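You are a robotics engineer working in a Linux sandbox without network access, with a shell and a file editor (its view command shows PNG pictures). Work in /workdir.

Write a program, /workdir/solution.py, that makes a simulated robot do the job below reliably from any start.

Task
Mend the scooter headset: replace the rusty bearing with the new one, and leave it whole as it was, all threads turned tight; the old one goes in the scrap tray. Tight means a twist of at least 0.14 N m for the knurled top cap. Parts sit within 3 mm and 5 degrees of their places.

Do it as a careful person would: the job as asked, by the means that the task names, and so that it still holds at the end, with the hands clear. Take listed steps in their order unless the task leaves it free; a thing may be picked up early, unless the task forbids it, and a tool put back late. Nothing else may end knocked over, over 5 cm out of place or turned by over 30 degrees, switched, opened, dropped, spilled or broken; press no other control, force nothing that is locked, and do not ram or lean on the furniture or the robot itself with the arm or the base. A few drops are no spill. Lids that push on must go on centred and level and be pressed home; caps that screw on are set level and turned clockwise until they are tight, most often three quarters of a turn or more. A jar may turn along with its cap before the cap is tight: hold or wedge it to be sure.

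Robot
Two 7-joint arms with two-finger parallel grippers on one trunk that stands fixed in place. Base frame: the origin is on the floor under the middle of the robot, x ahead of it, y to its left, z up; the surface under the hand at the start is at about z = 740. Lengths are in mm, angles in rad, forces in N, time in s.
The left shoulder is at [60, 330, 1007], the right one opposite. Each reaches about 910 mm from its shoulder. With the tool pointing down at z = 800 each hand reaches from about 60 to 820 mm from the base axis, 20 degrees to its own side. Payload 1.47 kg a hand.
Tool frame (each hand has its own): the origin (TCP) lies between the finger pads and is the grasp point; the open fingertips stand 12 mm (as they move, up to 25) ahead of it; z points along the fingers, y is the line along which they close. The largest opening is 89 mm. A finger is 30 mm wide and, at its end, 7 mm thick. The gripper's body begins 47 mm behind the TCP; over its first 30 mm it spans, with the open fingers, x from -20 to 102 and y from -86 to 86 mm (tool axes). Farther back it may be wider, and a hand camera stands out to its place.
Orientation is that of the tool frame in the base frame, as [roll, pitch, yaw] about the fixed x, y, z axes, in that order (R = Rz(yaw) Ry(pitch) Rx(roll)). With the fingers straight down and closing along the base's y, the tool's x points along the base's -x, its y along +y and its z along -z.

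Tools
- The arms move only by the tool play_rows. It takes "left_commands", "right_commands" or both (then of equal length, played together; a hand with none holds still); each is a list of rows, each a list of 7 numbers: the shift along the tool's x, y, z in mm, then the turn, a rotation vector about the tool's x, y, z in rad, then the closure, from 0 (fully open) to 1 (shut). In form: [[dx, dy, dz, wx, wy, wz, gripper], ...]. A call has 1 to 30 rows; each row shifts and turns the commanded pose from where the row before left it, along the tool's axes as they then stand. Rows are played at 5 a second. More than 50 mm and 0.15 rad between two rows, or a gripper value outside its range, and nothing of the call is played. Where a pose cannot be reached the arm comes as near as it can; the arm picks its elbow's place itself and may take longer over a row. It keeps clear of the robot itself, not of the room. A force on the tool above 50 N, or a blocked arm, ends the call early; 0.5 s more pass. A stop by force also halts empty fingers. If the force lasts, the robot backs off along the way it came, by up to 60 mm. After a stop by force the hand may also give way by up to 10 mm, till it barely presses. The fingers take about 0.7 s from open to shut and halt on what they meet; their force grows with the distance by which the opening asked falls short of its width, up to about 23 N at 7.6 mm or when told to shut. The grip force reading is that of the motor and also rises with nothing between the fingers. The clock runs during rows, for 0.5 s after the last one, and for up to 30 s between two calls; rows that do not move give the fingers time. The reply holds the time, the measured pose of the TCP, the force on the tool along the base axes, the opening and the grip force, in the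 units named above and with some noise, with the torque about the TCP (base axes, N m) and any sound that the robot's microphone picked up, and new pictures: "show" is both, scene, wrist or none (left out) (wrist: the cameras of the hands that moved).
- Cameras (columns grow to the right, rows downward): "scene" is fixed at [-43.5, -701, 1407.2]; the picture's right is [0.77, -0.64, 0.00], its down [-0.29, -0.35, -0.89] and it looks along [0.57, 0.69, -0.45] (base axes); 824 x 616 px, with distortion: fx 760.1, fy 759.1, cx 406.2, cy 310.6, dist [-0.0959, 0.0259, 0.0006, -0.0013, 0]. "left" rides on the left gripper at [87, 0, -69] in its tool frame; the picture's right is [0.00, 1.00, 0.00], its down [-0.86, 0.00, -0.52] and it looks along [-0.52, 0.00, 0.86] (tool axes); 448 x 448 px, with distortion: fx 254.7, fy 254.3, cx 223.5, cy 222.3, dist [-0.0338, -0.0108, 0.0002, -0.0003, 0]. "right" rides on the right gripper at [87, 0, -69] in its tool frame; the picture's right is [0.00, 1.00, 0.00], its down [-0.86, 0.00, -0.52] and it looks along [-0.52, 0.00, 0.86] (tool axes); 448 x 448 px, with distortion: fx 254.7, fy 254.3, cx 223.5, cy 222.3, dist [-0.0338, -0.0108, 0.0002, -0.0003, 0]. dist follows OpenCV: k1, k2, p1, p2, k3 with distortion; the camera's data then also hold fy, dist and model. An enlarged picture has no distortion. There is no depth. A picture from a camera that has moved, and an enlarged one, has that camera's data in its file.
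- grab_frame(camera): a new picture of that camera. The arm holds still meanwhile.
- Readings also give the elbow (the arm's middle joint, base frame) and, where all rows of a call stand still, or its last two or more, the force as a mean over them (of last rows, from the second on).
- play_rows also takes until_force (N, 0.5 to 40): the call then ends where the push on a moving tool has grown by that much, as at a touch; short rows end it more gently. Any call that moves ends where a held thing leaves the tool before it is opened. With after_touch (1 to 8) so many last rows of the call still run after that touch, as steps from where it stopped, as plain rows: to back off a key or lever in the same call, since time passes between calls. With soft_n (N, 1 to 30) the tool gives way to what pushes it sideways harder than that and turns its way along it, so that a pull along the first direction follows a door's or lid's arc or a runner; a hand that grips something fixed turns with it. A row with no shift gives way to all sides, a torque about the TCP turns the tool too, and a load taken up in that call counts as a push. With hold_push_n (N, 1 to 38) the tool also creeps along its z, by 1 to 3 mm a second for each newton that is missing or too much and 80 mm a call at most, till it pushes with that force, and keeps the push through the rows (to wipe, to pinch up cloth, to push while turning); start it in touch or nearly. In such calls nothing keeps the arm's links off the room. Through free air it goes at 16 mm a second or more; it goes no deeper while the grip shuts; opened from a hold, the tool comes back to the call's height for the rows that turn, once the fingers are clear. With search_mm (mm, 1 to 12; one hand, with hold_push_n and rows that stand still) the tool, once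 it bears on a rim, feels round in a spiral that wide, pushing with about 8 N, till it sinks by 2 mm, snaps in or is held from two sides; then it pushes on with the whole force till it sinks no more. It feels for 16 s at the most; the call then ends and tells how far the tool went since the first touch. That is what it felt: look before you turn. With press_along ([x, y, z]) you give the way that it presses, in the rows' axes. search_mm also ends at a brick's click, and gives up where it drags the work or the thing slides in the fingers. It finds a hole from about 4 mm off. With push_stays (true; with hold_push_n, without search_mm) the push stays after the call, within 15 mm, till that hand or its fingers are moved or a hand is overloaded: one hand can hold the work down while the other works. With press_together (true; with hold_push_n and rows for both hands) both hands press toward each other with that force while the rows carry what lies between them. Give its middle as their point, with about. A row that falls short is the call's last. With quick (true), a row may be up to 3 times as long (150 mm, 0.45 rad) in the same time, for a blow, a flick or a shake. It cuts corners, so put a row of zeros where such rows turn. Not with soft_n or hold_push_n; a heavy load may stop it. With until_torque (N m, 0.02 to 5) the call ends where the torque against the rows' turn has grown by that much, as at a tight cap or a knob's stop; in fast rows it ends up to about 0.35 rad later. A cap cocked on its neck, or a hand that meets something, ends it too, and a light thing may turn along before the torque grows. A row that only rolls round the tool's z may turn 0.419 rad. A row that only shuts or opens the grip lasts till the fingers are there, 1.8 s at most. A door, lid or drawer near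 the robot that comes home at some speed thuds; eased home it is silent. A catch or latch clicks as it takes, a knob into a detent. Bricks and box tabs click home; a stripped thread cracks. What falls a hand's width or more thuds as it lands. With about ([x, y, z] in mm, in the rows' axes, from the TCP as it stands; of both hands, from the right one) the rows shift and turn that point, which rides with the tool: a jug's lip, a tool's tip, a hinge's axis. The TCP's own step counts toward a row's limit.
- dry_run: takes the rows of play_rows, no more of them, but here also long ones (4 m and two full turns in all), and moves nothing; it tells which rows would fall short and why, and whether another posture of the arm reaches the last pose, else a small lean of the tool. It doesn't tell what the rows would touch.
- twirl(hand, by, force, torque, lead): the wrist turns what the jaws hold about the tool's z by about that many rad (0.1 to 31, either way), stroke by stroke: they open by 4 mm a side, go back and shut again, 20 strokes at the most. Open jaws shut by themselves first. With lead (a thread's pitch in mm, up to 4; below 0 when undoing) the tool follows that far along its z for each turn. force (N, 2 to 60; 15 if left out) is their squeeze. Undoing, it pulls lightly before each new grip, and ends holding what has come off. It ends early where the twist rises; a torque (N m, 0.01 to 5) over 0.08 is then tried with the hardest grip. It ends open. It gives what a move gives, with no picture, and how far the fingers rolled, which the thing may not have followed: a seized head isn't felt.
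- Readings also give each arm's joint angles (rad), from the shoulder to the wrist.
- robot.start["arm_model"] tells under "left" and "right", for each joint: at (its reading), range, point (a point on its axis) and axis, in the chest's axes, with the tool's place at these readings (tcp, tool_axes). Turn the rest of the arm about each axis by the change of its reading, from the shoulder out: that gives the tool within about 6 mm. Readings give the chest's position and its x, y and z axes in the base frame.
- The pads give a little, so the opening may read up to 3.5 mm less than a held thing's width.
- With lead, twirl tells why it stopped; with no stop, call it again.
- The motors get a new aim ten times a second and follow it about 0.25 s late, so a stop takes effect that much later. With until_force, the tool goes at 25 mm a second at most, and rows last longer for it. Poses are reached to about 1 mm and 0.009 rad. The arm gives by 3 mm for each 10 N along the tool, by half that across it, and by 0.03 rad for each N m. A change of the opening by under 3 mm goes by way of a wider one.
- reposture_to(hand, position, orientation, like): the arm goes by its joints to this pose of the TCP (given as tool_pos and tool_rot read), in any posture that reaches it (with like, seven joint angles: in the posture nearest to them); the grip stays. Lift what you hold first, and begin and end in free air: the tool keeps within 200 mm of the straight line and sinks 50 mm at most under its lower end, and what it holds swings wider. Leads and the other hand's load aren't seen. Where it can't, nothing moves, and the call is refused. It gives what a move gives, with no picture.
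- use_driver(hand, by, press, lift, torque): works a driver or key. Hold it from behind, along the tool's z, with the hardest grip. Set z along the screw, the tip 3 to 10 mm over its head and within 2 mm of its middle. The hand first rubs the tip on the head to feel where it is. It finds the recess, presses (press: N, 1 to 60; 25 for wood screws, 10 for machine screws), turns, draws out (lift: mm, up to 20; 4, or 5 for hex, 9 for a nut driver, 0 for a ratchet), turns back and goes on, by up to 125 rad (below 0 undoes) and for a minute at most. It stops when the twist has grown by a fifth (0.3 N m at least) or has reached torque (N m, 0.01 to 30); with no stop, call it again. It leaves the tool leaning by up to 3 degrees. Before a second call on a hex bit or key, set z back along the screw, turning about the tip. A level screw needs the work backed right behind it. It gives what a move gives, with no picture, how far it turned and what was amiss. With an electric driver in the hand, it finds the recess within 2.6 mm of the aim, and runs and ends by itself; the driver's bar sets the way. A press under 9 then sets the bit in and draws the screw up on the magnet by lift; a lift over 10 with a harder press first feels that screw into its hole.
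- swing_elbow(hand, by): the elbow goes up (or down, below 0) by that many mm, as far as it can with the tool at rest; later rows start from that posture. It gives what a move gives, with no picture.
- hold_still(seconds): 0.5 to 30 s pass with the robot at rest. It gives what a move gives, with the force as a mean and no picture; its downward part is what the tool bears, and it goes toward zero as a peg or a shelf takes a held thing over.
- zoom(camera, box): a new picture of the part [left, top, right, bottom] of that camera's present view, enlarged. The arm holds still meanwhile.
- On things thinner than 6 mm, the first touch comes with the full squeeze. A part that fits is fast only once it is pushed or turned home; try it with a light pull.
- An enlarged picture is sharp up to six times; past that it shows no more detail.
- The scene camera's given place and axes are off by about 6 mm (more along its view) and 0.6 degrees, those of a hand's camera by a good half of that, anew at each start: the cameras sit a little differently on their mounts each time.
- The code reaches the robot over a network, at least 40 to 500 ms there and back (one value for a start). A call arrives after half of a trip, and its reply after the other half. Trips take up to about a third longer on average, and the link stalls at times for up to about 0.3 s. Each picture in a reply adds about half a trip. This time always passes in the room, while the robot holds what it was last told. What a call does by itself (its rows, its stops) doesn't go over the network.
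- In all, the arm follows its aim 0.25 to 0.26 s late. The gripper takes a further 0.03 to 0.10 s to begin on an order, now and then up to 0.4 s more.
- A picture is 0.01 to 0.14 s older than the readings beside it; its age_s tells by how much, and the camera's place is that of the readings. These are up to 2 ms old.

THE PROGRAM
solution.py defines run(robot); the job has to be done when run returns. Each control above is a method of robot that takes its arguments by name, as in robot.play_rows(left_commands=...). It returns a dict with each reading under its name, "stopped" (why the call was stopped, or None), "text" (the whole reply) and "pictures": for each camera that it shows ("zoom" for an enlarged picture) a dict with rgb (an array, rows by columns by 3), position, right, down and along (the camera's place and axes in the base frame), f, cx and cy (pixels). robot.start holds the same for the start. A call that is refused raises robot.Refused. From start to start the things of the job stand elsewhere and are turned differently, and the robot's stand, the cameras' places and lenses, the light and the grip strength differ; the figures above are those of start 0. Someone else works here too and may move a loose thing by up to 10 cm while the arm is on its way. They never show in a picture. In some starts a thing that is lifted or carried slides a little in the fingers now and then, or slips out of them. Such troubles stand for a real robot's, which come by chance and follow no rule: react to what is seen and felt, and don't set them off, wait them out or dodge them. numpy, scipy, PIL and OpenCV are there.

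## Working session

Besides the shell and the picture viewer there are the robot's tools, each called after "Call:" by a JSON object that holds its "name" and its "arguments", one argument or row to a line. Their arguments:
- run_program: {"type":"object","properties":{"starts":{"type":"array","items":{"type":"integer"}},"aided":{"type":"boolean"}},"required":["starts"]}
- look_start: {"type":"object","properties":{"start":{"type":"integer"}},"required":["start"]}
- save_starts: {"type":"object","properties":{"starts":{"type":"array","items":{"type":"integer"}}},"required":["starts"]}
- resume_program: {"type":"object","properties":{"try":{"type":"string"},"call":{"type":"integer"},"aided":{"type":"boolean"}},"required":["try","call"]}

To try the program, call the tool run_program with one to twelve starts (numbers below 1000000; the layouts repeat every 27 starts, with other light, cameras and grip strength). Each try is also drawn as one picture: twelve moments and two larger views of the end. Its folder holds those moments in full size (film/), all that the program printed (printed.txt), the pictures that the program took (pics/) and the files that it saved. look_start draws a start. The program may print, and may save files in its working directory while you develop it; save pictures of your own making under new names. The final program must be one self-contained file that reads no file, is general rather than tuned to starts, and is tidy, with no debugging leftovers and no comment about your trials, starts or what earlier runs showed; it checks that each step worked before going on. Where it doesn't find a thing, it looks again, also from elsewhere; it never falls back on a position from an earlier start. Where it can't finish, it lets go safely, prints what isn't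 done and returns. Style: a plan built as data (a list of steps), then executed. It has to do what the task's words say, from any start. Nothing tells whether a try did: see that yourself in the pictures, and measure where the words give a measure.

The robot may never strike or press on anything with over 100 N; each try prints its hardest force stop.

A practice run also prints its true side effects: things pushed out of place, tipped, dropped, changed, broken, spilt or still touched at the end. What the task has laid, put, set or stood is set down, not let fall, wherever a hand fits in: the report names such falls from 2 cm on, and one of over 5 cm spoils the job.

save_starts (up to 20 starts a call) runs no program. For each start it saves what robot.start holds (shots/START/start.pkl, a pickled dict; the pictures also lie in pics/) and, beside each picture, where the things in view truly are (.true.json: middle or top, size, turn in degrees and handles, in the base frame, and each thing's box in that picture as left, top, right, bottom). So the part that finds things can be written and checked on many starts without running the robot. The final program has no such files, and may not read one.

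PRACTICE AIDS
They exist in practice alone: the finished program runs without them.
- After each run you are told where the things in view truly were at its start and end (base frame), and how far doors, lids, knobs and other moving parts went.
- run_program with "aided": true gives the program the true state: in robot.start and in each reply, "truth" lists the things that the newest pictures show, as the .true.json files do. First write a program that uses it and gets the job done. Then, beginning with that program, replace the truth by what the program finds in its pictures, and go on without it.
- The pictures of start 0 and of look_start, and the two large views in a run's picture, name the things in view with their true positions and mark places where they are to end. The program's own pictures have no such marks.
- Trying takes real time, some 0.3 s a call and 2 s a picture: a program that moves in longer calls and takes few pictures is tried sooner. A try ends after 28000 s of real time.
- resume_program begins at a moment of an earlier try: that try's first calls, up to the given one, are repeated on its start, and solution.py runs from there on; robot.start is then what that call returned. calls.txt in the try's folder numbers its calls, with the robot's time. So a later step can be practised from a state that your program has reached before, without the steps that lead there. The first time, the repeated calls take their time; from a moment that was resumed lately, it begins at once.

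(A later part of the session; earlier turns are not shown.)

```bash
cd /workdir && sed -n 960,1437p main.py
```

```text
            for _, guess in (spots(view, part, spot + min(part.height, 22) * UP, 230)[:3] if view else ()):
                if all(apart(guess, other) > 20 for other in tried):
                    tried.append(guess)
                    yield guess

    def locate(self, part):
        """Finds out where and how a loose part lies."""
        bench = self.bench
        known = bench.lying.get(part)
        self.ease_arm()
        self.hand.set_opening(part.hold.width + part.hold.play if known and known.sure else OPEN)
        for guess in self.likely_places(part):
            for _ in range(3):
                ground = bench.ground(guess)
                view = self.inspect(at_height(guess, ground + part.height), 100, (40, 100, 180, 270))
                rest = view and make_out(view, part, at_height(guess, ground + part.height), ground)
                if rest is None:
                    break
                if known and known.sure and apart(rest.middle, known.middle) < 6 and rest.axis[2] < -0.9 and part is not CAP:
                    rest = rest._replace(axis=UP, sure=True)
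                if apart(rest.middle, guess) < 9 and bench.ground(rest.middle) == ground:
                    bench.lying[part] = rest
                    return rest
                guess = rest.middle
        raise Mishap(f'the {part.name} is not to be found')

    def find_new_bearing(self):
        self.bench.stand = self.locate(NEW).middle - NEW.body / 2 * UP

    def sight_steerer(self, view):
        """Follows the steerer's top, as the scooter gives a little in its chocks."""
        for span in (4, 14):
            top, share = fit_circles(view, self.bench.top, STEERER_EDGES, span, 0)
            if share > 0.5:
                self.bench.top = at_height(top, self.bench.top[2])
                return

    def shows_on_top(self, part):
        """Whether the part is seen at its seat."""
        bench = self.bench
        if part is CAP:
            self.travel(Place(RING, bench.seat(CAP) + 30 * UP, bench.front))
            top, share = fit_circles(self.hand.look_at(bench.seat(CAP), 85), bench.seat(CAP), CAP.edges, 4, 8)
            return share > 0.3 and apart(top, bench.top) < 3
        self.travel(Place(RING, bench.top + 50 * unit(bench.rear) + 30 * UP, bench.front))
        view = self.hand.look_at((bench.seat(part) + bench.top) / 2, 90)
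        self.sight_steerer(view)
        near_side = unit(bench.rear + np.arange(-60, 61, 5.0))
        face = bench.seat(part) + np.linspace(part.band[0] + 0.7, part.band[1] - 0.7, 4)[:, None, None] * near_side
        return view.sample(view.likeness(part.colour), face).mean() > 0.45

    def see_in_hand(self, part):
        """Measures how the part sits in the fingers."""
        hand = self.hand
        expected = hand.point(part.hold) + part.grip * UP
        view = hand.look_at(expected, 85)
        top, share = fit_circles(view, expected, part.edges, 6, 8)
        if share < 0.3:
            raise Mishap(f'the {part.name} does not sit right in the fingers')
        self.offset = (top - hand.point(part.hold)) @ hand.axes
        return view

    def held_top(self, part):
        return self.hand.point(part.hold) + self.hand.axes @ self.offset

    def holding_at(self, part, top, heading):
        """The place that has the held part's top centre at top."""
        place = Place(part.hold, top, heading)
        return place.moved(-place.axes @ self.offset)

    # ------------------------------------------------------------ loose parts

    def grips(self, part, rest, failed):
        """The ways to take a loose part. The note is the lean at which to lay it down again, if it must be."""
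        bench, tilt = self.bench, angle_between(rest.axis, UP)
        level = not 20 < tilt < 160
        along = rest.axis if not level else rest.lugs
        headings = range(-140, 215, 10) if along is None else [in_wrist_range(bearing_of(along) + turn) for turn in (0, 180)]
        if level:
            width = part.hold.width
            depth = part.grip if tilt < 90 or part is CLAMP else part.body - 1.2
            point = rest.middle + (part.body / 2 - depth) * UP
        else:
            lugs_out = part is CLAMP and abs(rest.lugs[2]) < 0.7
            width = part.hold.width + (LUGS if lugs_out else 0)
            point = rest.middle - 5 * UP + (LUGS / 2 * at_height(rest.lugs, 0) if lugs_out else 0)
        for heading, lean, play in product(headings, LEANS, (18, 10)):
            hold = corner_hold(width, lean, play) if level else Hold(width, lean, 0, play)
            sense = -np.sign(lean + 0.1) if level else np.sign(rest.axis @ unit(heading))
            after = lean + sense * min(tilt, 90 if part is CLAMP else TOPPLE)
            lugs_back = part is not CLAMP or rest.lugs @ unit(heading) < 0
            if rest.sure and lean == part.hold.lean and lugs_back:
                cost, after = 0, None
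            elif tilt > 20 and LEAN_LIMITS[0] <= after <= LEAN_LIMITS[1]:
                cost = 150 + 0.3 * abs(after - 20)
            else:
                cost, after = 400 + 0.5 * abs(lean - 20), lean
            place = Place(hold, point, heading)
            cost += 0.3 * abs(heading - bench.front) + 5 * (18 - play)
            cost += 250 * sum(apart(point, other.point) < 10 and abs(heading - other.heading) < 25 and lean == other.hold.lean
                              for other in failed)
            yield Option(cost, place, -35 * UP, after)
            if lean >= 45:
                yield Option(cost + 40, place, 80 * place.axes[:, 2], after)

    def close_on(self, part, place, slack=0):
        """Comes to the place with the open fingers round the part and takes hold of it, if it can."""
        hand = self.hand
        if hand.move(place, step=10, until_force=7):
            return False
        hand.trim(place)
        return hand.grasp(part, place.hold, slack)

    def pick_up(self, part):
        """Takes a loose part; if it lies awkwardly, lays it down in a better way until it can be taken well."""
        hand, bench, failed = self.hand, self.bench, []
        for _ in range(8):
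            rest = self.locate(part)
            option = self.go_to_best(self.grips(part, rest, failed), but=part)
            if option is None:
                raise Mishap(f'the {part.name} is out of reach')
            hand.open_for(option.place.hold)
            if not self.close_on(part, option.place, slack=0 if option.note is None else 15):
                failed.append(option.place)
                hand.open_for(option.place.hold)
                hand.move(option.place.moved(-option.way_in), step=15)
                continue
            del bench.lying[part]
            if hand.shift(-option.way_in, step=5, until_force=12):
                raise Mishap(f'the {part.name} is caught on something')
            if option.note is None:
                return
            heading = option.place.heading
            laid = Place(option.place.hold._replace(lean=option.note), np.zeros(3), 0).axes @ option.place.axes.T
            if part is CLAMP and (laid @ rest.axis)[2] > 0.9:
                heading = in_wrist_range(bench.rear - bearing_of(laid @ rest.lugs))
            self.lay_down(option.note, heading)
        raise Mishap(f'the {part.name} cannot be taken up')

    def lay_down(self, lean, heading, distance=0):
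        """Lowers the held part on a free spot, about that distance from the bay, and lets go.

        Tells how high the pinch was over the board then.
        """
        hand, bench, part = self.hand, self.bench, self.hand.load
        hold, bay, options = hand.hold._replace(lean=lean, play=18), bench.bay(), []
        wanted = part.hold.width / 2 + (35 if part in (CAP, CLAMP) else 20)
        for side, back in product((ROW, ROW - 35, ROW + 35), range(-280, 470, 20)):
            spot = bench.spot(side, back, 4)
            room = bench.room_at(spot)
            if room > wanted - 12 and not bench.in_tray(spot) and (apart(spot, bay) > 65 or not distance):
                cost = (abs(side - ROW) + 0.15 * abs(apart(spot, bay) - distance) + 4 * max(0, wanted - room)
                        + strain(Place(part.hold, spot, bench.front)))
                for turn in (0, -25, 25, -50, 50, -90, 90):
                    place = Place(hold, spot, heading + turn)
                    balls = arm_outline(place)
                    place = place.moved((bench.board + 0.5 - (balls[:, 2] - balls[:, 3])[:FINGER_BALLS].min()) * UP)
                    balls = arm_outline(place)[FINGER_BALLS:]
                    place = place.moved(max(0, bench.board + 3 - (balls[:, 2] - balls[:, 3]).min()) * UP)
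                    options.append(Option(cost + 0.5 * abs(turn), place, (place.point[2] - bench.board - 50) * UP))
        option = self.go_to_best(options)
        if option is None:
            raise Mishap(f'there is no room for the {part.name}')
        hand.move(option.place, step=3, until_force=2.5)
        point = hand.point(hold)
        bench.lying[part] = Rest(point)
        hand.set_opening(hand.opening + hold.play)
        hand.shift(45 * UP, step=15)
        return point[2] - bench.board

    def carry_down(self):
        """Takes the held part from over the headset down into the bay."""
        hand, bench = self.hand, self.bench
        if hand.point(hand.hold)[2] > bench.board + 200:
            self.travel(Place(hand.hold, bench.bay(), bench.front))

    def put_aside(self, part):
        """Takes the part off and lays it in the row; the first go farthest, so that none is carried over another."""
        bench = self.bench
        self.take(part)
        self.carry_down()
        height = self.lay_down(part.hold.lean, bench.front, 40 * len(bench.stack) + 30)
        bench.lying[part] = bench.lying[part]._replace(sure=abs(height - part.height + part.grip) < 4)
        self.locate(part)

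    def scrap(self, part):
        hand, bench = self.hand, self.bench
        self.take(part)
        for _ in range(4):
            middle = at_height(bench.tray.mean(0), bench.ground(bench.tray.mean(0)) + part.height)
            option = self.go_to_best(
                Option(0.3 * abs(heading - bench.front),
                       Place(part.hold._replace(play=12), middle - part.grip * UP, heading), -80 * UP)
                for heading in range(-140, 215, 10))
            corners = option and tray_corners(hand.look(), bench.tray.mean(0), 200)
            if corners is None:
                self.find_tray()
                continue
            bench.tray = corners
            if apart(corners.mean(0), middle) < 12:
                break
        else:
            raise Mishap('the scrap tray cannot be made out')
        middle, heading = at_height(bench.tray.mean(0), middle[2]), option.place.heading
        self.see_in_hand(part)
        hand.move(self.holding_at(part, middle + 30 * UP, heading))
        touched = hand.move(self.holding_at(part, middle - 7 * UP, heading), step=3, until_force=2.5)
        if not touched or abs(self.held_top(part)[2] - middle[2]) > 4:
            hand.shift(45 * UP)
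            raise Mishap(f'the {part.name} did not come to stand in the tray')
        bench.lying[part] = Rest(middle - part.body / 2 * UP)
        hand.open_for(option.place.hold)
        hand.shift(85 * UP, step=15)
        corners = tray_corners(hand.look(), bench.tray.mean(0), 200)
        if corners is None:
            self.find_tray()
        else:
            bench.tray = corners
        seen = fit_circles(hand.look_at(middle, 100), middle, part.edges, 8, 4)[1] > 0.3
        if not (seen and bench.in_tray(middle) or bench.in_tray(self.locate(part).middle)):
            raise Mishap(f'the {part.name} is not in the tray')

    # ------------------------------------------------------------ the stack

    def take(self, part):
        """Gets the part into the hand from wherever it is."""
        if part not in self.bench.stack:
            self.pick_up(part)
            self.see_in_hand(part)
        elif part is CAP:
            self.unscrew_cap()
        else:
            self.pull_off(part)

    def lift_off(self, part, hold):
        """Draws the held part up off the steerer; False if it sticks."""
        hand, bench = self.hand, self.bench
        height = max(bench.top[2] + part.height - part.grip + 12, hand.point(hold)[2])
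        clear = Place(hold, at_height(bench.top, height), hand.heading)
        for _ in range(5):
            if not hand.move(clear, step=5, until_force=8):
                if part in bench.stack:
                    bench.stack.remove(part)
                return True
            if hand.force[2] < -20:
                break
        return False

    def pull_off(self, part):
        hand, bench = self.hand, self.bench
        self.ease_arm()
        heading = in_wrist_range(self.clamp_heading() + 180) if part is CLAMP else bench.front
        if not self.shows_on_top(part):
            raise Mishap(f'the {part.name} is not on top of the stack')
        hand.open_for(part.hold)
        self.travel(Place(part.hold, bench.top + 25 * UP, heading))
        place = Place(part.hold, bench.seat(part) - part.grip * UP, heading)
        for _ in range(2):
            if self.close_on(part, place):
                break
            place = place.moved(math.copysign(0.8, hand.opening - part.hold.width) * UP)
            hand.open_for(part.hold)
        else:
            raise Mishap(f'the fingers did not close on the {part.name}')
        if not self.lift_off(part, part.hold):
            raise Mishap(f'the {part.name} sticks on the steerer')

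    def thread_on(self, part, heading):
        """Lowers the held part over the steerer, or the cap into it, till it is seated."""
        hand, bench = self.hand, self.bench
        for _ in range(3):
            hand.move(self.holding_at(part, bench.top + (part.height + 6) * UP, heading))
            view = self.see_in_hand(part)
            if part is not CAP:
                self.sight_steerer(view)
            if part is CLAMP:
                heading = hand.heading + wrap(bench.rear - lug_heading(view, self.held_top(part)))
            mouth = bench.top + part.height * UP
            place = self.holding_at(part, mouth + 3 * UP, heading)
            hand.move(place)
            hand.trim(place, 0.5)
            hand.move(self.holding_at(part, mouth - 9 * UP, heading), step=2, until_force=3.5)
            if self.held_top(part)[2] < mouth[2] - (4 if part is CAP else 5):
                break
        else:
            raise Mishap(f'the {part.name} does not go on')
        if part is CAP:
            return
        for _ in range(6):
            hand.move(self.holding_at(part, bench.seat(part) - 3 * UP, heading), step=4, until_force=6)
            if self.held_top(part)[2] < bench.seat(part)[2] + 1.8 or hand.force[2] > 12:
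                break
        if self.held_top(part)[2] > bench.seat(part)[2] + 4.5:
            raise Mishap(f'the {part.name} does not go down to its seat')

    def bring(self, part, heading):
        """Takes the part and puts it on the steerer, still held."""
        hand, bench = self.hand, self.bench
        self.take(part)
        if hand.point(part.hold)[2] > bench.board + 200:
            self.see_in_hand(part)
        elif abs(hand.heading - bench.front) < WIDE_TURN:
            self.travel(Place(part.hold, bench.bay(), bench.front))
        self.travel(Place(part.hold, at_height(bench.top, bench.carry_height(part)), heading))
        self.thread_on(part, heading)
        bench.stack.append(part)

    def leave_headset(self, hold):
        """Opens the fingers and rises clear of the steerer."""
        hand, bench = self.hand, self.bench
        hand.open_for(hold)
        hand.shift(max(bench.carry_height(PURPLE) + 4 - hand.point(hold)[2], 1) * UP, step=20)

    def fit(self, part):
        self.bring(part, self.bench.front)
        self.leave_headset(part.hold)
        if not self.shows_on_top(part):
            raise Mishap(f'the {part.name} is not seen at its seat')
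        if part is CLAMP and abs(wrap(self.clamp_heading() - self.bench.rear)) > 3.2:
            raise Mishap('the bar clamp is not in line with the scooter')

    # ------------------------------------------------------------ the cap

    def turn_cap(self, height, end, **limit):
        """Turns about the steerer to that heading, following the thread from that height."""
        hand = self.hand
        start = Place(CAP.hold, at_height(self.bench.top, height), hand.heading)
        rise = THREAD_PITCH * (end - start.heading) / 360
        way = path([start, start.moved(rise * UP)._replace(heading=end)], 40)
        return hand.follow([place.pose for place in way], **limit)

    def regrip_cap(self, height, heading):
        hand = self.hand
        hand.open_for(CAP.hold)
        place = Place(CAP.hold, at_height(self.bench.top, height), heading)
        hand.move(place.moved(UP), place)
        hand.trim(place, 1.2)
        if not hand.grasp(CAP, CAP.hold):
            raise Mishap('the fingers did not close on the top cap')

    def come_round_cap(self):
        hand, bench = self.hand, self.bench
        self.ease_arm()
        hand.open_for(CAP.hold)
        self.travel(Place(CAP.hold, bench.seat(CAP) + 16 * UP, self.cap_heading(0)))
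        if hand.move(Place(CAP.hold, bench.seat(CAP) - (CAP.grip - 1) * UP, self.cap_heading(0)), step=10, until_force=8):
            raise Mishap('something is in the way of the fingers at the top cap')

    def unscrew_cap(self):
        hand, bench = self.hand, self.bench
        lowest = bench.seat(CAP)[2] - CAP.grip
        self.come_round_cap()
        for stroke in range(30):
            self.regrip_cap(lowest + min(stroke * THREAD_PITCH * STROKE / 360, 4.5), self.cap_heading(-STROKE / 2))
            self.turn_cap(hand.point(CAP.hold)[2], self.cap_heading(STROKE / 2))
            if not hand.shift(20 * UP, step=2, until_force=5 + max(0, hand.force[2])):
                bench.stack.remove(CAP)
                return
        raise Mishap('the top cap does not come off')

    def screw_on_cap(self):
        hand, bench = self.hand, self.bench
        start, end = self.cap_heading(STROKE / 2), self.cap_heading(-STROKE / 2)
        lowest = bench.seat(CAP)[2] - CAP.grip
        if CAP in bench.stack:
            self.come_round_cap()
            self.regrip_cap(lowest + 2, start)
        else:
            self.bring(CAP, start)
        height = hand.point(CAP.hold)[2] - 0.5
        for _ in range(24):
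            if self.turn_cap(height, end, until_torque=0.12):
                break
            height = max(height - THREAD_PITCH * STROKE / 360, lowest)
            self.regrip_cap(height, start)
        else:
            raise Mishap('the top cap does not get tight')
        self.regrip_cap(lowest, start)
        slack = hand.twist
        for _ in range(15):
            self.turn_cap(lowest, hand.heading - 3)
            if hand.twist - slack > 2.2 * TIGHT:
                break
        twist = hand.twist - slack
        hand.open_for(CAP.hold)
        hand.move(Place(CAP.hold, at_height(bench.top, lowest + 1), self.cap_heading(0)))
        self.leave_headset(CAP.hold)
        if twist < 1.3 * TIGHT:
            raise Mishap('the top cap is not tight')

    def check_headset(self):
        bench = self.bench
        if abs(wrap(self.clamp_heading() - bench.rear)) > 4.5:
            raise Mishap('the bar clamp has turned')
        top, share = fit_circles(self.hand.look_at(bench.seat(CAP), 85), bench.seat(CAP), CAP.edges, 3, 8)
        if share < 0.3 or top[2] > bench.seat(CAP)[2] + 5:
            raise Mishap('the top cap does not sit down on the clamp')

    # ------------------------------------------------------------ after a mishap

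    def recover(self):
        """Gets the hand empty and clear of the work, and notes where the part in hand has ended."""
        hand, bench = self.hand, self.bench
        if bench is None:
            return
        part, point = hand.load or hand.lost, hand.point(hand.hold)
        at_headset = apart(point, bench.top) < 20
        on_steerer = at_headset and abs(hand.opening - STEERER_WIDTH) < 2 and point[2] < bench.top[2] + 1
        if hand.lost and hand.closure == 1 and hand.opening > 4 and not on_steerer:
            hand.load, hand.load_width, hand.lost = part, hand.opening, None
        if hand.load and (not at_headset or self.lift_off(part, hand.hold)):
            self.carry_down()
            self.lay_down(hand.hold.lean, bench.front)
            return
        if at_headset:
            self.leave_headset(corner_hold(COVER.hold.width, hand.hold.lean))
        else:
            hand.set_opening(max(hand.opening, hand.hold.width + hand.hold.play))
            if point[2] < bench.top[2]:
                hand.shift(30 * UP, step=5, until_force=10)
        if part:
            hand.lost = part
            on_stack = point[2] > bench.board + 200 and self.shows_on_top(part)
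            bench.stack = [other for other in bench.stack if other is not part] + [part] * int(on_stack)
            if not on_stack:
                bench.lying[part] = Rest(at_height(point, bench.ground(point) + part.height / 2))
            hand.lost = None

    def withdraw(self):
        self.travel(Place(RING, self.bench.spot(130, 120, BOARD_DROP + 130), self.bench.front))
        self.hand.set_opening(OPEN)


# ---------------------------------------------------------------- the plan

Step = namedtuple('Step', 'words action things', defaults=((),))
UPPER_RINGS = (CLAMP, PURPLE, GOLD, COVER, BLUE)
PLAN = [
    Step('move the left arm out of the way', Job.rest_left_arm),
    Step('find the headset', Job.find_headset),
    Step('find the scrap tray', Job.find_tray),
    Step('find the new bearing', Job.find_new_bearing),
    Step('unscrew the top cap and put it aside', Job.put_aside, (CAP,)),
    Step('measure the open headset', Job.calibrate, (CLAMP,)),
    *[Step(f'take off the {part.name}', Job.put_aside, (part,)) for part in UPPER_RINGS],
    Step('put the rusty bearing in the scrap tray', Job.scrap, (OLD,)),
    *[Step(f'fit the {part.name}', Job.fit, (part,)) for part in (NEW, *reversed(UPPER_RINGS))],
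    Step('screw the top cap on tight', Job.screw_on_cap),
    Step('check the headset', Job.check_headset),
    Step('take the hand away', Job.withdraw),
]
TRIES = 6


def carry_out(job, step, after_mishap=False):
    """Tries the step until it works; tells the last trouble if it never does."""
    last = None
    for _ in range(TRIES):
        try:
            if after_mishap:
                job.recover()
            step.action(job, *step.things)
            return None
        except (Mishap, job.robot.Refused) as trouble:
            after_mishap, last = True, trouble
    return last


def run(robot):
    job = Job(robot)
    for number, step in enumerate(PLAN):
        trouble = carry_out(job, step)
        if trouble:
            if job.bench:
                carry_out(job, PLAN[-1], after_mishap=True)
            print(f'Stopped because {trouble}. Not done:', '; '.join(left.words for left in PLAN[number:-1]))
            return
    print('The headset is mended.')
```

```bash
cd /workdir && cat dev.py inject.py t13.py t15.py geo.py lg.py mix.py
```

```text
# ================= development harness =================
import pickle, sys, traceback, time
SHOTS, LOG, TRUTH = [], [], {}
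def _callers():
    f = sys._getframe(2); out = []
    while f is not None:
        n = f.f_code.co_name
        if isinstance(f.f_locals.get('self'), Job) and n not in ('_go', 'travel', 'go_to_best'):
            p = f.f_locals.get('part'); out.append(n + (':' + p.name.split()[0] if isinstance(p, Part) else ''))
        f = f.f_back
    return '<'.join(out[:2])
def r1(v): return np.round(np.array(v, float), 1).tolist()
class Spy:
    def __init__(s, robot): s.r = robot; s.start = robot.start; s.Refused = robot.Refused; s.n = 0; s.t = 0; s.state = robot.start
    def __getattr__(s, name):
        fn = getattr(s.r, name)
        def call(**kw):
            s.n += 1; who = _callers(); r = fn(**kw)
            for t in r.get('truth') or []: TRUTH[t['name']] = t
            if 'right_tool_pos' in r:
                s.state = r; s.t = r['t']; h = JOB[0].hand if JOB else None
                R = Rotation.from_euler('xyz', r['right_tool_rot']).as_matrix()
                extra = [l[:160] for l in r['text'].split('\n') if not l.startswith(('left_', 'right_', 'chest', 't:', 'right joints allow', 'left joints allow', 'truth'))]
                LOG.append(f"{s.n} t{s.t} {who} {name if name != 'play_rows' else len(kw['right_commands'])} { {k: round(v, 2) for k, v in kw.items() if k.startswith(('until', 'hold', 'soft'))} or ''} p{r['right_tool_pos']} h{bearing_of(R[:, 1]) + 90:.1f} w{r['right_grip_width']} F{r.get('right_mean force', r['right_ft_force'])} T{r['right_wrist_torque'][2]} q{np.round(r['right_joint angles'], 2).tolist() + np.round(r['right_elbow']).astype(int).tolist()} {extra or ''}")
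            elif name == 'dry_run' and 'fall short' in r['text']: LOG.append(f'{s.n} DRY {r["text"][:200]}')
            for k, p in (r.get('pictures') or {}).items():
                q = dict(p); q['rgb'] = cv2.imencode('.png', p['rgb'])[1]
                SHOTS.append(dict(tag=who, n=s.n, pic=q, pos=s.state['right_tool_pos'], rot=s.state['right_tool_rot'], truth=r.get('truth'), mount=JOB[0].hand.mount.copy(), top=JOB[0].bench and JOB[0].bench.top))
                LOG.append(f"{s.n} PIC {len(SHOTS) - 1} {who}")
            return r
        return call
JOB = []
def _spy(name, fmt):
    fn = globals()[name]
    def wrapped(*a):
        out = fn(*a); LOG.append(f'      {name} {fmt(a, out)}'); return out
    globals()[name] = wrapped
_spy('fit_circles', lambda a, o: f'{np.round(o[0], 2).tolist()} d{r1(o[0] - a[1])} share {o[1]:.2f}')
_spy('spots', lambda a, o: f'{a[1].name} ' + ' '.join(f'{r1(p)}:{s:.2f}' for s, p in o[:4]))
_spy('make_out', lambda a, o: o and f'{a[1].name} {r1(o.middle)} axis{r1(o.axis)} lugs{o.lugs is not None and r1(o.lugs)} sure {o.sure}')
_spy('solve_mount', lambda a, o: f'{np.round(o[0][:3], 2)} {np.round(np.degrees(o[0][3:]), 2)} {np.round(o[1], 2)} miss {o[2]:.2f}')
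_spy('lug_heading', lambda a, o: f'{o:.1f}')
_spy('tray_corners', lambda a, o: None if o is None else f'{r1(o.mean(0))} {r1([apart(o[0], o[1]), apart(o[1], o[2])])}')
_best = Job.go_to_best
def _go(self, options, but=None):
    t = time.process_time(); o = _best(self, options, but)
    LOG.append(f'      option {o and (round(o.cost), r1(o.place.hold), r1(o.place.point), round(o.place.heading), r1(o.way_in), o.note and round(o.note))} cpu {time.process_time() - t:.1f}'); return o
Job.go_to_best = _go
_init = Job.__init__
def _job_init(self, robot): _init(self, robot); JOB.append(self)
Job.__init__ = _job_init
_minit = Mishap.__init__
def _mishap(self, *a):
    _minit(self, *a); n = JOB[0].robot.n
    LOG.append(f'!!! {a[0]}'); print(f'  ! call {n} t{JOB[0].robot.t} {_callers()}: {a[0][:90]}')
Mishap.__init__ = _mishap
_run = run
def run(robot):
    spy = Spy(robot)
    try: _run(spy)
    except Exception: print(traceback.format_exc()[-900:])
    finally:
        print('calls', spy.n, 'pics', len(SHOTS), 't', spy.t)
        open('log.txt', 'w').write('\n'.join(LOG) + '\n'); pickle.dump(SHOTS, open('shots.pkl', 'wb'))

# ---- practice only: let go of the load now and then, to exercise the recovery
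import random
NAMES = {CAP: 'knurled top cap', CLAMP: 'orange bar clamp', PURPLE: 'purple headset spacer', GOLD: 'gold headset spacer', COVER: 'black dust cover', BLUE: 'blue centring ring', OLD: 'rusty bearing', NEW: 'new bearing'}
RATE = {CAP: 2.0, CLAMP: 2.0}
PER_MM, MOST = 1 / 2800, 4
INJ = dict(rnd=None, n=0, last=None)
_getattr = Spy.__getattr__
def _inject(s, name):
    call = _getattr(s, name)
    if name != 'play_rows': return call
    def play(**kw):
        job = JOB[0]; hand = job.hand; rows = kw['right_commands']
        if INJ['rnd'] is None: INJ['rnd'] = random.Random(repr(s.start['right_joint angles']) + 'a')
        rnd = INJ['rnd']; part = hand.load
        if part and part not in job.bench.stack and INJ['n'] < MOST and INJ['last'] is not part and 'until_force' not in kw:
            for k, row in enumerate(rows):
                if rnd.random() < np.linalg.norm(row[:3]) * PER_MM * RATE.get(part, 1) and len(rows) < 29:
                    rows = [list(r) for r in rows] + hand.still(2)
                    for r in rows[k:k + 2]: r[6] = max(0.0, 1 - (hand.opening + 16) / OPEN)
                    kw['right_commands'] = rows; INJ['n'] += 1; INJ['last'] = part
                    at = hand.point(hand.hold) + hand.axes @ np.sum([r[:3] for r in rows[:k + 1]], 0)
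                    msg = f'  INJECT call {s.n + 1} {part.name} at {r1(job.bench.local(at))}'; LOG.append(msg); print(msg)
                    break
        return call(**kw)
    return play
Spy.__getattr__ = _inject
_locate = Job.locate
def _told(self, part):
    TRUTH.pop(NAMES[part], None); n = self.robot.n
    try: rest = _locate(self, part)
    except Mishap:
        print('    truth', TRUTH.get(NAMES[part], {}).get('centre')); raise
    t = TRUTH.get(NAMES[part])
    msg = f"    locate {n}-{self.robot.n} {part.name} {r1(self.bench.local(rest.middle))} tilt {angle_between(rest.axis, UP):.0f} sure {rest.sure}; miss {t and r1(rest.middle - t['centre'])} { t and {k: v for k, v in t.items() if k not in ('name', 'centre', 'box', 'yaw')} }"
    LOG.append(msg)
    if not rest.sure or not t or apart(rest.middle, t['centre']) > 7: print(msg[:170].replace(', ', ','))
    return rest
Job.locate = _told
def engage(job):
    if CAP not in job.bench.stack: job.bring(CAP, job.cap_heading(0))
    job.leave_headset(CAP.hold)
PLAN[-3:-1] = [Step('cap', engage)]
import pickle, numpy as np, sys
from scipy.spatial.transform import Rotation as Rot
from geo import fk
np.set_printoptions(precision=2,suppress=True,linewidth=170)
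def emu(M,q,rows,W,lam,rw=0.3):
    q=np.array(q,float); p,R=fk(M,q)[:2]
    for r in rows:
        if not np.any(r[:6]): continue
        for h in range(2):
            p=p+R@np.array(r[:3])/2 if h==0 else p+R0@np.array(r[:3])/2
            R0=R if h==0 else R0
            R=R@Rot.from_rotvec(np.array(r[3:6])/2).as_matrix()
            for it in range(6):
                t,A,P,X=fk(M,q)
                e=np.r_[(p-t)/1000,Rot.from_matrix(R@A.T).as_rotvec()*rw]
                if np.linalg.norm(e)<3e-4: break
                J=np.vstack([np.cross(X,t-P).T/1000,X.T*rw])
                dq=W*(J.T@np.linalg.solve((J*W)@J.T+lam*np.eye(6),e))
                q+=dq*min(1,0.3/np.abs(dq).max())
    return q
D=[]
for s in (3,4,7):
    REC,M=pickle.load(open(f'runs/022_start{s}/rec.pkl','rb')); M=M['right']
    for name,kw,q0,q1,el,text,_ in REC:
        if name=='swing_elbow': print('swing',np.array(q0),np.array(q1),el)
        if name=='play_rows' and len(kw['right_commands'])>4 and 'out of reach' not in text and 'stopped' not in text: D.append((M,q0,kw['right_commands'],np.array(q1),el))
print(len(D))
E=[]
for M,q0,rows,q1,el in D:
    q=emu(M,q0,rows,np.ones(7),1e-5); e=np.linalg.norm(fk(M,q)[2][3]-fk(M,q1)[2][3]); E.append(e)
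    if e>50: print(round(e),np.array(q0),q1,q)
print(np.percentile(E,[50,75,90,95,100]))
from t14 import *
import collections
runs=[p.split('/')[1] for p in sorted(glob.glob('runs/021_*'))] if len(sys.argv)<2 else [p.split('/')[1] for p in sorted(glob.glob(f'runs/{sys.argv[1]}*'))]
R=collections.defaultdict(lambda:[0,0,0,0,0,0]); miss=[]
for r,i,s,T in cases(runs):
    v=View(s['pic'],s['mount'])
    if 'likely' in s['tag']:
        if i%3: continue
        c=v.position+v.axes[:,2]*(760-v.position[2])/v.axes[2,2]
        for part in NAMES:
            g=at_height(c,752+min(part.height,22)); f=spots(v,part,g,230); p=[] if part in(CAP,CLAMP) else patches(v,part,g,230)
            t=T.get(NAMES[part]); R[part.name][0]+=1
            ok=lambda x: t and apart(x,t['centre'])<20
            R[part.name][1]+=sum(not ok(x) for x in f); R[part.name][2]+=sum(not ok(x) for x in p)
            if t and t['centre'][2]<785:
                px=v.pixels(np.array(t['centre']))
                if px.min()>40 and px.max()<v.rgb.shape[0]-40:
                    R[part.name][3]+=1; a,b=any(map(ok,f)),any(map(ok,p)); R[part.name][4]+=a; R[part.name][5]+=b
                    if not(a or b): miss.append((r[-3:],i,part.name[:6]))
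    else:
        part=next(p for p in NAMES if s['tag'].split(':')[1].split('<')[0]==p.name.split()[0]); t=T.get(NAMES[part])
        c=v.position+v.axes[:,2]*(752+part.height-v.position[2])/v.axes[2,2]
        rest=make_out(v,part,c,752)
        near=t and t['centre'][2]<785 and apart(t['centre'],c)<30
        if (rest is None and near) or (rest and (not t or apart(rest.middle,t['centre'])>7 or abs(angle_between(rest.axis,UP)-t['tilt'])>10 and not(t['tilt']==180 and part.underside is None and part is not CLAMP))) :
            print(r[-3:],i,part.name,rest and (np.round(rest.middle),np.round(rest.axis,1),rest.sure),t and (t['centre'],t['tilt']))
print('pics, false spots, false patches, present, by spots, by patches');[print(k,v) for k,v in R.items()];print(miss)
import pickle, json, numpy as np, cv2
from scipy.spatial.transform import Rotation as Rot
def load(s): return pickle.load(open(f'shots/{s}/start.pkl','rb'))
def ray(p,uv):
    K=np.array([[p['f'],0,p['cx']],[0,p.get('fy',p['f']),p['cy']],[0,0,1]])
    n=cv2.undistortPoints(np.array(uv,float).reshape(-1,1,2),K,np.array(p.get('dist',np.zeros(5)),float)).reshape(-1,2)
    return n[:,:1]*np.array(p['right'])+n[:,1:]*np.array(p['down'])+np.array(p['along'])
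def onz(p,uv,z):
    d=ray(p,uv); o=np.array(p['position']); return o+d*((z-o[2])/d[:,2:])
def fk(m,q):
    R=np.eye(3);t=np.zeros(3);pts=[];axs=[]
    for i in range(7):
        a=np.array(m['axis'][i]);a=a/np.linalg.norm(a);p=np.array(m['point'][i])
        pts.append(R@p+t);axs.append(R@a)
        Ri=Rot.from_rotvec(a*(q[i]-m['at'][i])).as_matrix()
        t=t+R@(p-Ri@p);R=R@Ri
    off=np.array([0,0,1007.])
    return R@np.array(m['tcp'])+t+off,R@np.array(m['tool_axes']).T,np.array(pts)+off,np.array(axs)
if __name__=='__main__':
    d=load(0);p=d['pictures']['scene']
    print(onz(p,[[409,240],[160,328]],740))
    p=d['pictures']['left']
    print(onz(p,[[403,39],[340,268],[322,316]],740), onz(p,[[314,57],[293,204]],755))
    d=load(3);p=d['pictures']['left']
    print(onz(p,[[384,134],[330,275]],740), onz(p,[[314,152],[296,256]],755))
    p=d['pictures']['right']; print(onz(p,[[25,133],[58,252]],755))
    d=load(0)
    for h in ('left','right'):
        print(np.round(fk(d['arm_model'][h],np.zeros(7))[2],1), np.round(fk(d['arm_model'][h],np.zeros(7))[3],2),np.round(fk(d['arm_model'][h],np.zeros(7))[0],1),np.round(fk(d['arm_model'][h],np.zeros(7))[1],2))
    print(np.round(fk(d['arm_model']['left'],[0.981, -0.48, -0.428, 1.555, -0.215, 2.019, -2.639])[2]))
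    for s in range(27):
        d=load(s); print(s,d['left_joint angles'],d['left_elbow'],d['right_joint angles'])
import sys,re
run,a,b=sys.argv[1],int(sys.argv[2]),int(sys.argv[3]); on=False
for l in open(f'runs/{run}/log.txt'):
    m=re.match(r'(\d+) ',l)
    if m: on=a<=int(m.group(1))<=b
    if on:
        l=l.replace('np.float64','').replace("'until_force': ",'uf').replace("'until_torque': ",'ut').replace(' (right hand)','').replace('the force on the tool changed by as much as was asked','FORCE')
        l=re.sub(r"; the commanded pose now.*",'',l)
        if len(sys.argv)<5: l=re.sub(r' q\[[^]]*\]','',l)
        print(l.rstrip()[:230].replace(', ',','))
import sys
from shots import load,sheet
# python3 mix.py cols size RUN:idx,idx RUN:call@...   (c123 = first picture at or after that call)
items=[]
for a in sys.argv[3:]:
    run,idx=a.split(':'); S=load(run if '_' in run else run.replace('s','_start'))
    for i in idx.split(','):
        i=next(k for k,s in enumerate(S) if s['n']>=int(i[1:])) if i[0]=='c' else int(i)
        items.append((f"{run} {i} c{S[i]['n']} {S[i]['tag'][:26]}",S[i]['pic']['rgb']))
sheet(items,'view/a.png',int(sys.argv[1]),int(sys.argv[2]))
```

```bash
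cd /workdir && cat main_v3_ok.py dev.py > solution.py && python3 -c "import ast;ast.parse(open('solution.py').read())"
```

```text
(no output)
```

Call:
{"name": "run_program", "arguments": {
  "starts": [200,201,202,203,204,205,206,207,208,209,210,211]
}}

```text
start 200: the program ran to its end; ended at 1007 s after 571 calls; force stops 0; side effects: none; picture: runs/023_start200/film.png
truly, at the start (base frame, mm): new bearing middle [411.0, 216.0, 766.0], turned -90.0 degrees; black dust cover middle [571.0, 66.0, 993.0], turned -90.0 degrees; gold headset spacer middle [571.0, 66.0, 1004.0], turned -90.0 degrees; purple headset spacer middle [571.0, 66.0, 1013.0], turned -90.0 degrees; orange bar clamp middle [571.0, 61.0, 1038.0], turned -90.0 degrees; knurled top cap middle [571.0, 67.0, 1059.0], turned -90.0 degrees; rusty bearing middle [571.0, 66.0, 981.0], turned -90.0 degrees; scrap tray top [556.0, 276.0, 756.0], turned 90.0 degrees
truly, at the end (base frame, mm): new bearing middle [570.0, 67.0, 981.0], turned -89.0 degrees; black dust cover middle [570.0, 67.0, 993.0], turned -90.0 degrees; gold headset spacer middle [570.0, 67.0, 1004.0], turned -89.0 degrees; purple headset spacer middle [570.0, 67.0, 1013.0], turned -89.0 degrees; orange bar clamp middle [571.0, 61.0, 1038.0], turned -88.0 degrees; knurled top cap middle [570.0, 67.0, 1059.0], turned 26.0 degrees; rusty bearing middle [556.0, 277.0, 760.0], turned -161.0 degrees; scrap tray top [556.0, 277.0, 756.0], turned 90.0 degrees; teal scooter middle [571.0, -143.0, 906.0], turned -90.0 degrees
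The headset is mended.
calls 571 pics 68 t 1007.0

start 201: the program ran to its end; ended at 1093 s after 653 calls; force stops 0; side effects: none; picture: runs/023_start201/film.png
truly, at the start (base frame, mm): new bearing middle [361.0, 116.0, 766.0], turned -90.0 degrees; black dust cover middle [521.0, -34.0, 993.0], turned -90.0 degrees; gold headset spacer middle [521.0, -34.0, 1004.0], turned -90.0 degrees; purple headset spacer middle [521.0, -34.0, 1013.0], turned -90.0 degrees; orange bar clamp middle [521.0, -39.0, 1038.0], turned -90.0 degrees; knurled top cap middle [521.0, -34.0, 1059.0], turned -90.0 degrees; rusty bearing middle [521.0, -34.0, 981.0], turned -90.0 degrees; scrap tray top [506.0, 176.0, 756.0], turned 90.0 degrees
truly, at the end (base frame, mm): new bearing middle [521.0, -33.0, 981.0], turned -91.0 degrees; black dust cover middle [521.0, -33.0, 993.0], turned -91.0 degrees; gold headset spacer middle [521.0, -33.0, 1003.0], turned -91.0 degrees; purple headset spacer middle [521.0, -33.0, 1013.0], turned -92.0 degrees; orange bar clamp middle [521.0, -38.0, 1038.0], turned -92.0 degrees; knurled top cap middle [522.0, -33.0, 1059.0], turned 19.0 degrees; rusty bearing middle [506.0, 177.0, 760.0], turned -166.0 degrees; scrap tray top [506.0, 177.0, 756.0], turned 90.0 degrees; teal scooter middle [521.0, -243.0, 906.0], turned -90.0 degrees
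  ! call 232 t415.2 carry_down<put_aside:dust: the dust cover slipped in the fingers
  ! call 475 t780.6 thread_on:bar<bring:bar: the bar clamp does not go on
  ! call 520 t838.4 thread_on:bar<bring:bar: the bar clamp does not go on
The headset is mended.
calls 653 pics 76 t 1092.7

start 202: the program ran to its end; ended at 1031 s after 588 calls; force stops 0; side effects: none; picture: runs/023_start202/film.png
truly, at the start (base frame, mm): new bearing middle [361.0, 116.0, 766.0], turned -90.0 degrees; black dust cover middle [521.0, -34.0, 993.0], turned -90.0 degrees; gold headset spacer middle [521.0, -34.0, 1004.0], turned -90.0 degrees; purple headset spacer middle [521.0, -34.0, 1013.0], turned -90.0 degrees; orange bar clamp middle [521.0, -39.0, 1038.0], turned -90.0 degrees; knurled top cap middle [521.0, -34.0, 1059.0], turned -90.0 degrees; rusty bearing middle [521.0, -34.0, 981.0], turned -90.0 degrees; scrap tray top [348.0, -30.0, 756.0], turned -131.0 degrees; teal scooter middle [521.0, -244.0, 906.0], turned -90.0 degrees
truly, at the end (base frame, mm): new bearing middle [520.0, -34.0, 981.0], turned -89.0 degrees; black dust cover middle [521.0, -34.0, 993.0], turned -90.0 degrees; gold headset spacer middle [521.0, -34.0, 1003.0], turned -90.0 degrees; purple headset spacer middle [521.0, -35.0, 1013.0], turned -90.0 degrees; orange bar clamp middle [521.0, -40.0, 1038.0], turned -90.0 degrees; knurled top cap middle [521.0, -34.0, 1059.0], turned 6.0 degrees; rusty bearing middle [350.0, -29.0, 760.0], turned -90.0 degrees; scrap tray top [348.0, -30.0, 756.0], turned -131.0 degrees; teal scooter middle [521.0, -244.0, 906.0], turned -90.0 degrees
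The headset is mended.
calls 588 pics 68 t 1030.6

start 203: the program ran to its end; ended at 938 s after 565 calls; force stops 0; side effects: none; picture: runs/023_start203/film.png
truly, at the start (base frame, mm): new bearing middle [411.0, 116.0, 766.0], turned -90.0 degrees; black dust cover middle [571.0, -34.0, 993.0], turned -90.0 degrees; gold headset spacer middle [571.0, -34.0, 1004.0], turned -90.0 degrees; purple headset spacer middle [571.0, -34.0, 1013.0], turned -90.0 degrees; orange bar clamp middle [571.0, -39.0, 1038.0], turned -90.0 degrees; knurled top cap middle [571.0, -34.0, 1059.0], turned -90.0 degrees; rusty bearing middle [571.0, -34.0, 981.0], turned -90.0 degrees; scrap tray top [550.0, 112.0, 756.0], turned 159.0 degrees
truly, at the end (base frame, mm): new bearing middle [572.0, -34.0, 981.0], turned -91.0 degrees; black dust cover middle [572.0, -34.0, 993.0], turned -91.0 degrees; gold headset spacer middle [572.0, -34.0, 1003.0], turned -91.0 degrees; purple headset spacer middle [572.0, -34.0, 1013.0], turned -91.0 degrees; orange bar clamp middle [572.0, -39.0, 1038.0], turned -91.0 degrees; knurled top cap middle [572.0, -34.0, 1059.0], turned 31.0 degrees; rusty bearing middle [549.0, 112.0, 760.0], turned -170.0 degrees; scrap tray top [550.0, 112.0, 756.0], turned 159.0 degrees; teal scooter middle [571.0, -244.0, 906.0], turned -90.0 degrees
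The headset is mended.
calls 565 pics 65 t 938.2

start 204: the program ran to its end; ended at 988 s after 543 calls; force stops 0; side effects: none; picture: runs/023_start204/film.png
truly, at the start (base frame, mm): new bearing middle [461.0, 116.0, 766.0], turned -90.0 degrees; black dust cover middle [621.0, -34.0, 993.0], turned -90.0 degrees; gold headset spacer middle [621.0, -34.0, 1004.0], turned -90.0 degrees; purple headset spacer middle [621.0, -34.0, 1013.0], turned -90.0 degrees; orange bar clamp middle [621.0, -39.0, 1038.0], turned -90.0 degrees; knurled top cap middle [621.0, -34.0, 1059.0], turned -90.0 degrees; rusty bearing middle [621.0, -34.0, 981.0], turned -90.0 degrees; scrap tray top [623.0, 102.0, 756.0], turned 173.0 degrees
truly, at the end (base frame, mm): new bearing middle [621.0, -33.0, 981.0], turned -90.0 degrees; black dust cover middle [621.0, -33.0, 993.0], turned -91.0 degrees; gold headset spacer middle [621.0, -33.0, 1003.0], turned -90.0 degrees; purple headset spacer middle [621.0, -34.0, 1013.0], turned -89.0 degrees; orange bar clamp middle [621.0, -39.0, 1038.0], turned -91.0 degrees; knurled top cap middle [621.0, -33.0, 1059.0], turned 29.0 degrees; rusty bearing middle [623.0, 102.0, 760.0], turned -180.0 degrees; scrap tray top [623.0, 103.0, 756.0], turned 173.0 degrees; teal scooter middle [621.0, -243.0, 906.0], turned -90.0 degrees
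The headset is mended.
calls 543 pics 64 t 987.6

start 205: the program ran to its end; ended at 1208 s after 593 calls; force stops 0; side effects: none; picture: runs/023_start205/film.png
truly, at the start (base frame, mm): new bearing middle [461.0, 116.0, 766.0], turned -90.0 degrees; black dust cover middle [621.0, -34.0, 993.0], turned -90.0 degrees; gold headset spacer middle [621.0, -34.0, 1004.0], turned -90.0 degrees; purple headset spacer middle [621.0, -34.0, 1013.0], turned -90.0 degrees; orange bar clamp middle [621.0, -39.0, 1038.0], turned -90.0 degrees; knurled top cap middle [621.0, -34.0, 1059.0], turned -90.0 degrees; rusty bearing middle [621.0, -34.0, 981.0], turned -90.0 degrees; scrap tray top [579.0, 125.0, 756.0], turned -141.0 degrees
truly, at the end (base frame, mm): new bearing middle [622.0, -35.0, 981.0], turned -12.0 degrees; black dust cover middle [622.0, -35.0, 993.0], turned -90.0 degrees; gold headset spacer middle [622.0, -34.0, 1004.0], turned -90.0 degrees; purple headset spacer middle [622.0, -35.0, 1013.0], turned -92.0 degrees; orange bar clamp middle [622.0, -40.0, 1038.0], turned -90.0 degrees; knurled top cap middle [622.0, -34.0, 1059.0], turned 8.0 degrees; rusty bearing middle [579.0, 124.0, 760.0], turned -180.0 degrees; scrap tray top [579.0, 124.0, 756.0], turned -141.0 degrees; teal scooter middle [621.0, -244.0, 906.0], turned -90.0 degrees
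  ! call 308 t638.0 thread_on:new<bring:new: the new bearing slipped in the fingers
  ! call 454 t895.6 pick_up:bar<take:bar: the bar clamp slipped in the fingers
The headset is mended.
calls 593 pics 69 t 1207.5

start 206: the program ran to its end; ended at 1158 s after 573 calls; force stops 0; side effects: none; picture: runs/023_start206/film.png
truly, at the start (base frame, mm): new bearing middle [461.0, 116.0, 766.0], turned -90.0 degrees; black dust cover middle [621.0, -34.0, 993.0], turned -90.0 degrees; gold headset spacer middle [621.0, -34.0, 1004.0], turned -90.0 degrees; purple headset spacer middle [621.0, -34.0, 1013.0], turned -90.0 degrees; orange bar clamp middle [621.0, -39.0, 1038.0], turned -90.0 degrees; knurled top cap middle [621.0, -33.0, 1059.0], turned -90.0 degrees; rusty bearing middle [621.0, -34.0, 981.0], turned -90.0 degrees; scrap tray top [606.0, 176.0, 756.0], turned 90.0 degrees; teal scooter middle [621.0, -243.0, 906.0], turned -90.0 degrees
truly, at the end (base frame, mm): new bearing middle [621.0, -34.0, 981.0], turned -86.0 degrees; black dust cover middle [621.0, -34.0, 993.0], turned -68.0 degrees; gold headset spacer middle [621.0, -34.0, 1003.0], turned -87.0 degrees; purple headset spacer middle [621.0, -34.0, 1013.0], turned -87.0 degrees; orange bar clamp middle [621.0, -40.0, 1038.0], turned -88.0 degrees; knurled top cap middle [621.0, -34.0, 1059.0], turned 9.0 degrees; rusty bearing middle [605.0, 175.0, 760.0], turned -169.0 degrees; scrap tray top [606.0, 176.0, 756.0], turned 90.0 degrees; teal scooter middle [621.0, -244.0, 906.0], turned -90.0 degrees
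The headset is mended.
calls 573 pics 68 t 1158.2

start 207: the program ran to its end; ended at 1198 s after 618 calls; force stops 0; side effects: none; picture: runs/023_start207/film.png
truly, at the start (base frame, mm): new bearing middle [411.0, 216.0, 766.0], turned -90.0 degrees; black dust cover middle [571.0, 66.0, 993.0], turned -90.0 degrees; gold headset spacer middle [571.0, 66.0, 1004.0], turned -90.0 degrees; purple headset spacer middle [571.0, 66.0, 1013.0], turned -90.0 degrees; orange bar clamp middle [571.0, 61.0, 1038.0], turned -90.0 degrees; knurled top cap middle [571.0, 66.0, 1059.0], turned -90.0 degrees; rusty bearing middle [571.0, 66.0, 981.0], turned -90.0 degrees; scrap tray top [419.0, 48.0, 756.0], turned 38.0 degrees
truly, at the end (base frame, mm): new bearing middle [570.0, 66.0, 981.0], turned -84.0 degrees; black dust cover middle [570.0, 65.0, 993.0], turned -90.0 degrees; gold headset spacer middle [570.0, 65.0, 1003.0], turned -90.0 degrees; purple headset spacer middle [570.0, 66.0, 1013.0], turned -89.0 degrees; orange bar clamp middle [570.0, 60.0, 1038.0], turned -89.0 degrees; knurled top cap middle [570.0, 66.0, 1059.0], turned 12.0 degrees; rusty bearing middle [419.0, 47.0, 760.0], turned -87.0 degrees; scrap tray top [419.0, 47.0, 756.0], turned 38.0 degrees; teal scooter middle [570.0, -144.0, 906.0], turned -90.0 degrees
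  ! call 379 t728.4 thread_on:dust<bring:dust: the dust cover does not go down to its seat
The headset is mended.
calls 618 pics 67 t 1197.8

start 208: the program ran to its end; ended at 1025 s after 542 calls; force stops 0; side effects: none; picture: runs/023_start208/film.png
truly, at the start (base frame, mm): new bearing middle [361.0, 216.0, 766.0], turned -90.0 degrees; black dust cover middle [521.0, 66.0, 993.0], turned -90.0 degrees; gold headset spacer middle [521.0, 66.0, 1004.0], turned -90.0 degrees; purple headset spacer middle [521.0, 66.0, 1013.0], turned -90.0 degrees; orange bar clamp middle [521.0, 61.0, 1038.0], turned -90.0 degrees; knurled top cap middle [521.0, 66.0, 1059.0], turned -90.0 degrees; rusty bearing middle [521.0, 66.0, 981.0], turned -90.0 degrees; scrap tray top [481.0, 244.0, 756.0], turned -14.0 degrees
truly, at the end (base frame, mm): new bearing middle [521.0, 67.0, 981.0], turned -32.0 degrees; black dust cover middle [521.0, 67.0, 993.0], turned -90.0 degrees; gold headset spacer middle [521.0, 67.0, 1003.0], turned -90.0 degrees; purple headset spacer middle [521.0, 67.0, 1013.0], turned -90.0 degrees; orange bar clamp middle [521.0, 62.0, 1038.0], turned -90.0 degrees; knurled top cap middle [520.0, 67.0, 1059.0], turned 23.0 degrees; rusty bearing middle [480.0, 244.0, 760.0], turned -161.0 degrees; scrap tray top [481.0, 245.0, 756.0], turned -14.0 degrees; teal scooter middle [521.0, -143.0, 906.0], turned -90.0 degrees
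The headset is mended.
calls 542 pics 64 t 1024.5

start 209: the program ran to its end; ended at 947 s after 562 calls; force stops 0; side effects: none; picture: runs/023_start209/film.png
truly, at the start (base frame, mm): new bearing middle [461.0, 116.0, 766.0], turned -90.0 degrees; black dust cover middle [621.0, -34.0, 993.0], turned -90.0 degrees; gold headset spacer middle [621.0, -34.0, 1004.0], turned -90.0 degrees; purple headset spacer middle [621.0, -34.0, 1013.0], turned -90.0 degrees; orange bar clamp middle [621.0, -39.0, 1038.0], turned -90.0 degrees; knurled top cap middle [621.0, -34.0, 1059.0], turned -90.0 degrees; rusty bearing middle [621.0, -34.0, 981.0], turned -90.0 degrees; scrap tray top [583.0, 139.0, 756.0], turned 42.0 degrees
truly, at the end (base frame, mm): new bearing middle [620.0, -34.0, 981.0], turned -78.0 degrees; black dust cover middle [620.0, -33.0, 993.0], turned -86.0 degrees; gold headset spacer middle [620.0, -34.0, 1004.0], turned -89.0 degrees; purple headset spacer middle [620.0, -34.0, 1013.0], turned -88.0 degrees; orange bar clamp middle [620.0, -39.0, 1038.0], turned -89.0 degrees; knurled top cap middle [620.0, -34.0, 1059.0], turned 24.0 degrees; rusty bearing middle [582.0, 139.0, 760.0], turned -109.0 degrees; scrap tray top [583.0, 139.0, 756.0], turned 42.0 degrees; teal scooter middle [620.0, -244.0, 906.0], turned -90.0 degrees
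The headset is mended.
calls 562 pics 65 t 947.1

start 210: the program ran to its end; ended at 1216 s after 612 calls; force stops 0; side effects: none; picture: runs/023_start210/film.png
truly, at the start (base frame, mm): new bearing middle [461.0, 116.0, 766.0], turned -90.0 degrees; black dust cover middle [621.0, -34.0, 993.0], turned -90.0 degrees; gold headset spacer middle [621.0, -34.0, 1004.0], turned -90.0 degrees; purple headset spacer middle [621.0, -34.0, 1013.0], turned -90.0 degrees; orange bar clamp middle [621.0, -39.0, 1038.0], turned -90.0 degrees; knurled top cap middle [621.0, -33.0, 1059.0], turned -90.0 degrees; rusty bearing middle [621.0, -34.0, 981.0], turned -90.0 degrees; scrap tray top [582.0, 136.0, 756.0], turned -69.0 degrees; teal scooter middle [621.0, -243.0, 906.0], turned -90.0 degrees
truly, at the end (base frame, mm): new bearing middle [620.0, -34.0, 981.0], turned -89.0 degrees; black dust cover middle [620.0, -34.0, 993.0], turned -89.0 degrees; gold headset spacer middle [620.0, -34.0, 1003.0], turned -89.0 degrees; purple headset spacer middle [620.0, -34.0, 1013.0], turned -89.0 degrees; orange bar clamp middle [620.0, -39.0, 1038.0], turned -89.0 degrees; knurled top cap middle [620.0, -34.0, 1059.0], turned 9.0 degrees; rusty bearing middle [583.0, 137.0, 760.0], turned -110.0 degrees; scrap tray top [582.0, 136.0, 756.0], turned -69.0 degrees; teal scooter middle [620.0, -244.0, 906.0], turned -90.0 degrees
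  ! call 120 t277.4 lay_down:top<put_aside:top: the top cap slipped in the fingers
  ! call 487 t931.8 thread_on:bar<bring:bar: the bar clamp does not go on
The headset is mended.
calls 612 pics 73 t 1216.1

start 211: the program ran to its end; ended at 1125 s after 552 calls; force stops 0; side effects: none; picture: runs/023_start211/film.png
truly, at the start (base frame, mm): new bearing middle [411.0, 116.0, 766.0], turned -90.0 degrees; black dust cover middle [571.0, -34.0, 993.0], turned -90.0 degrees; gold headset spacer middle [571.0, -34.0, 1004.0], turned -90.0 degrees; purple headset spacer middle [571.0, -34.0, 1013.0], turned -90.0 degrees; orange bar clamp middle [571.0, -39.0, 1038.0], turned -90.0 degrees; knurled top cap middle [571.0, -33.0, 1059.0], turned -90.0 degrees; rusty bearing middle [571.0, -34.0, 981.0], turned -90.0 degrees; scrap tray top [553.0, 122.0, 756.0], turned -83.0 degrees; teal scooter middle [571.0, -244.0, 906.0], turned -90.0 degrees
truly, at the end (base frame, mm): new bearing middle [572.0, -33.0, 981.0], turned -90.0 degrees; black dust cover middle [571.0, -32.0, 993.0], turned -91.0 degrees; gold headset spacer middle [571.0, -32.0, 1003.0], turned -90.0 degrees; purple headset spacer middle [571.0, -32.0, 1013.0], turned -90.0 degrees; orange bar clamp middle [571.0, -38.0, 1038.0], turned -91.0 degrees; knurled top cap middle [571.0, -33.0, 1059.0], turned 18.0 degrees; rusty bearing middle [553.0, 123.0, 760.0], turned -171.0 degrees; scrap tray top [553.0, 123.0, 756.0], turned -83.0 degrees; teal scooter middle [571.0, -243.0, 906.0], turned -90.0 degrees
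The headset is mended.
calls 552 pics 64 t 1124.7
```

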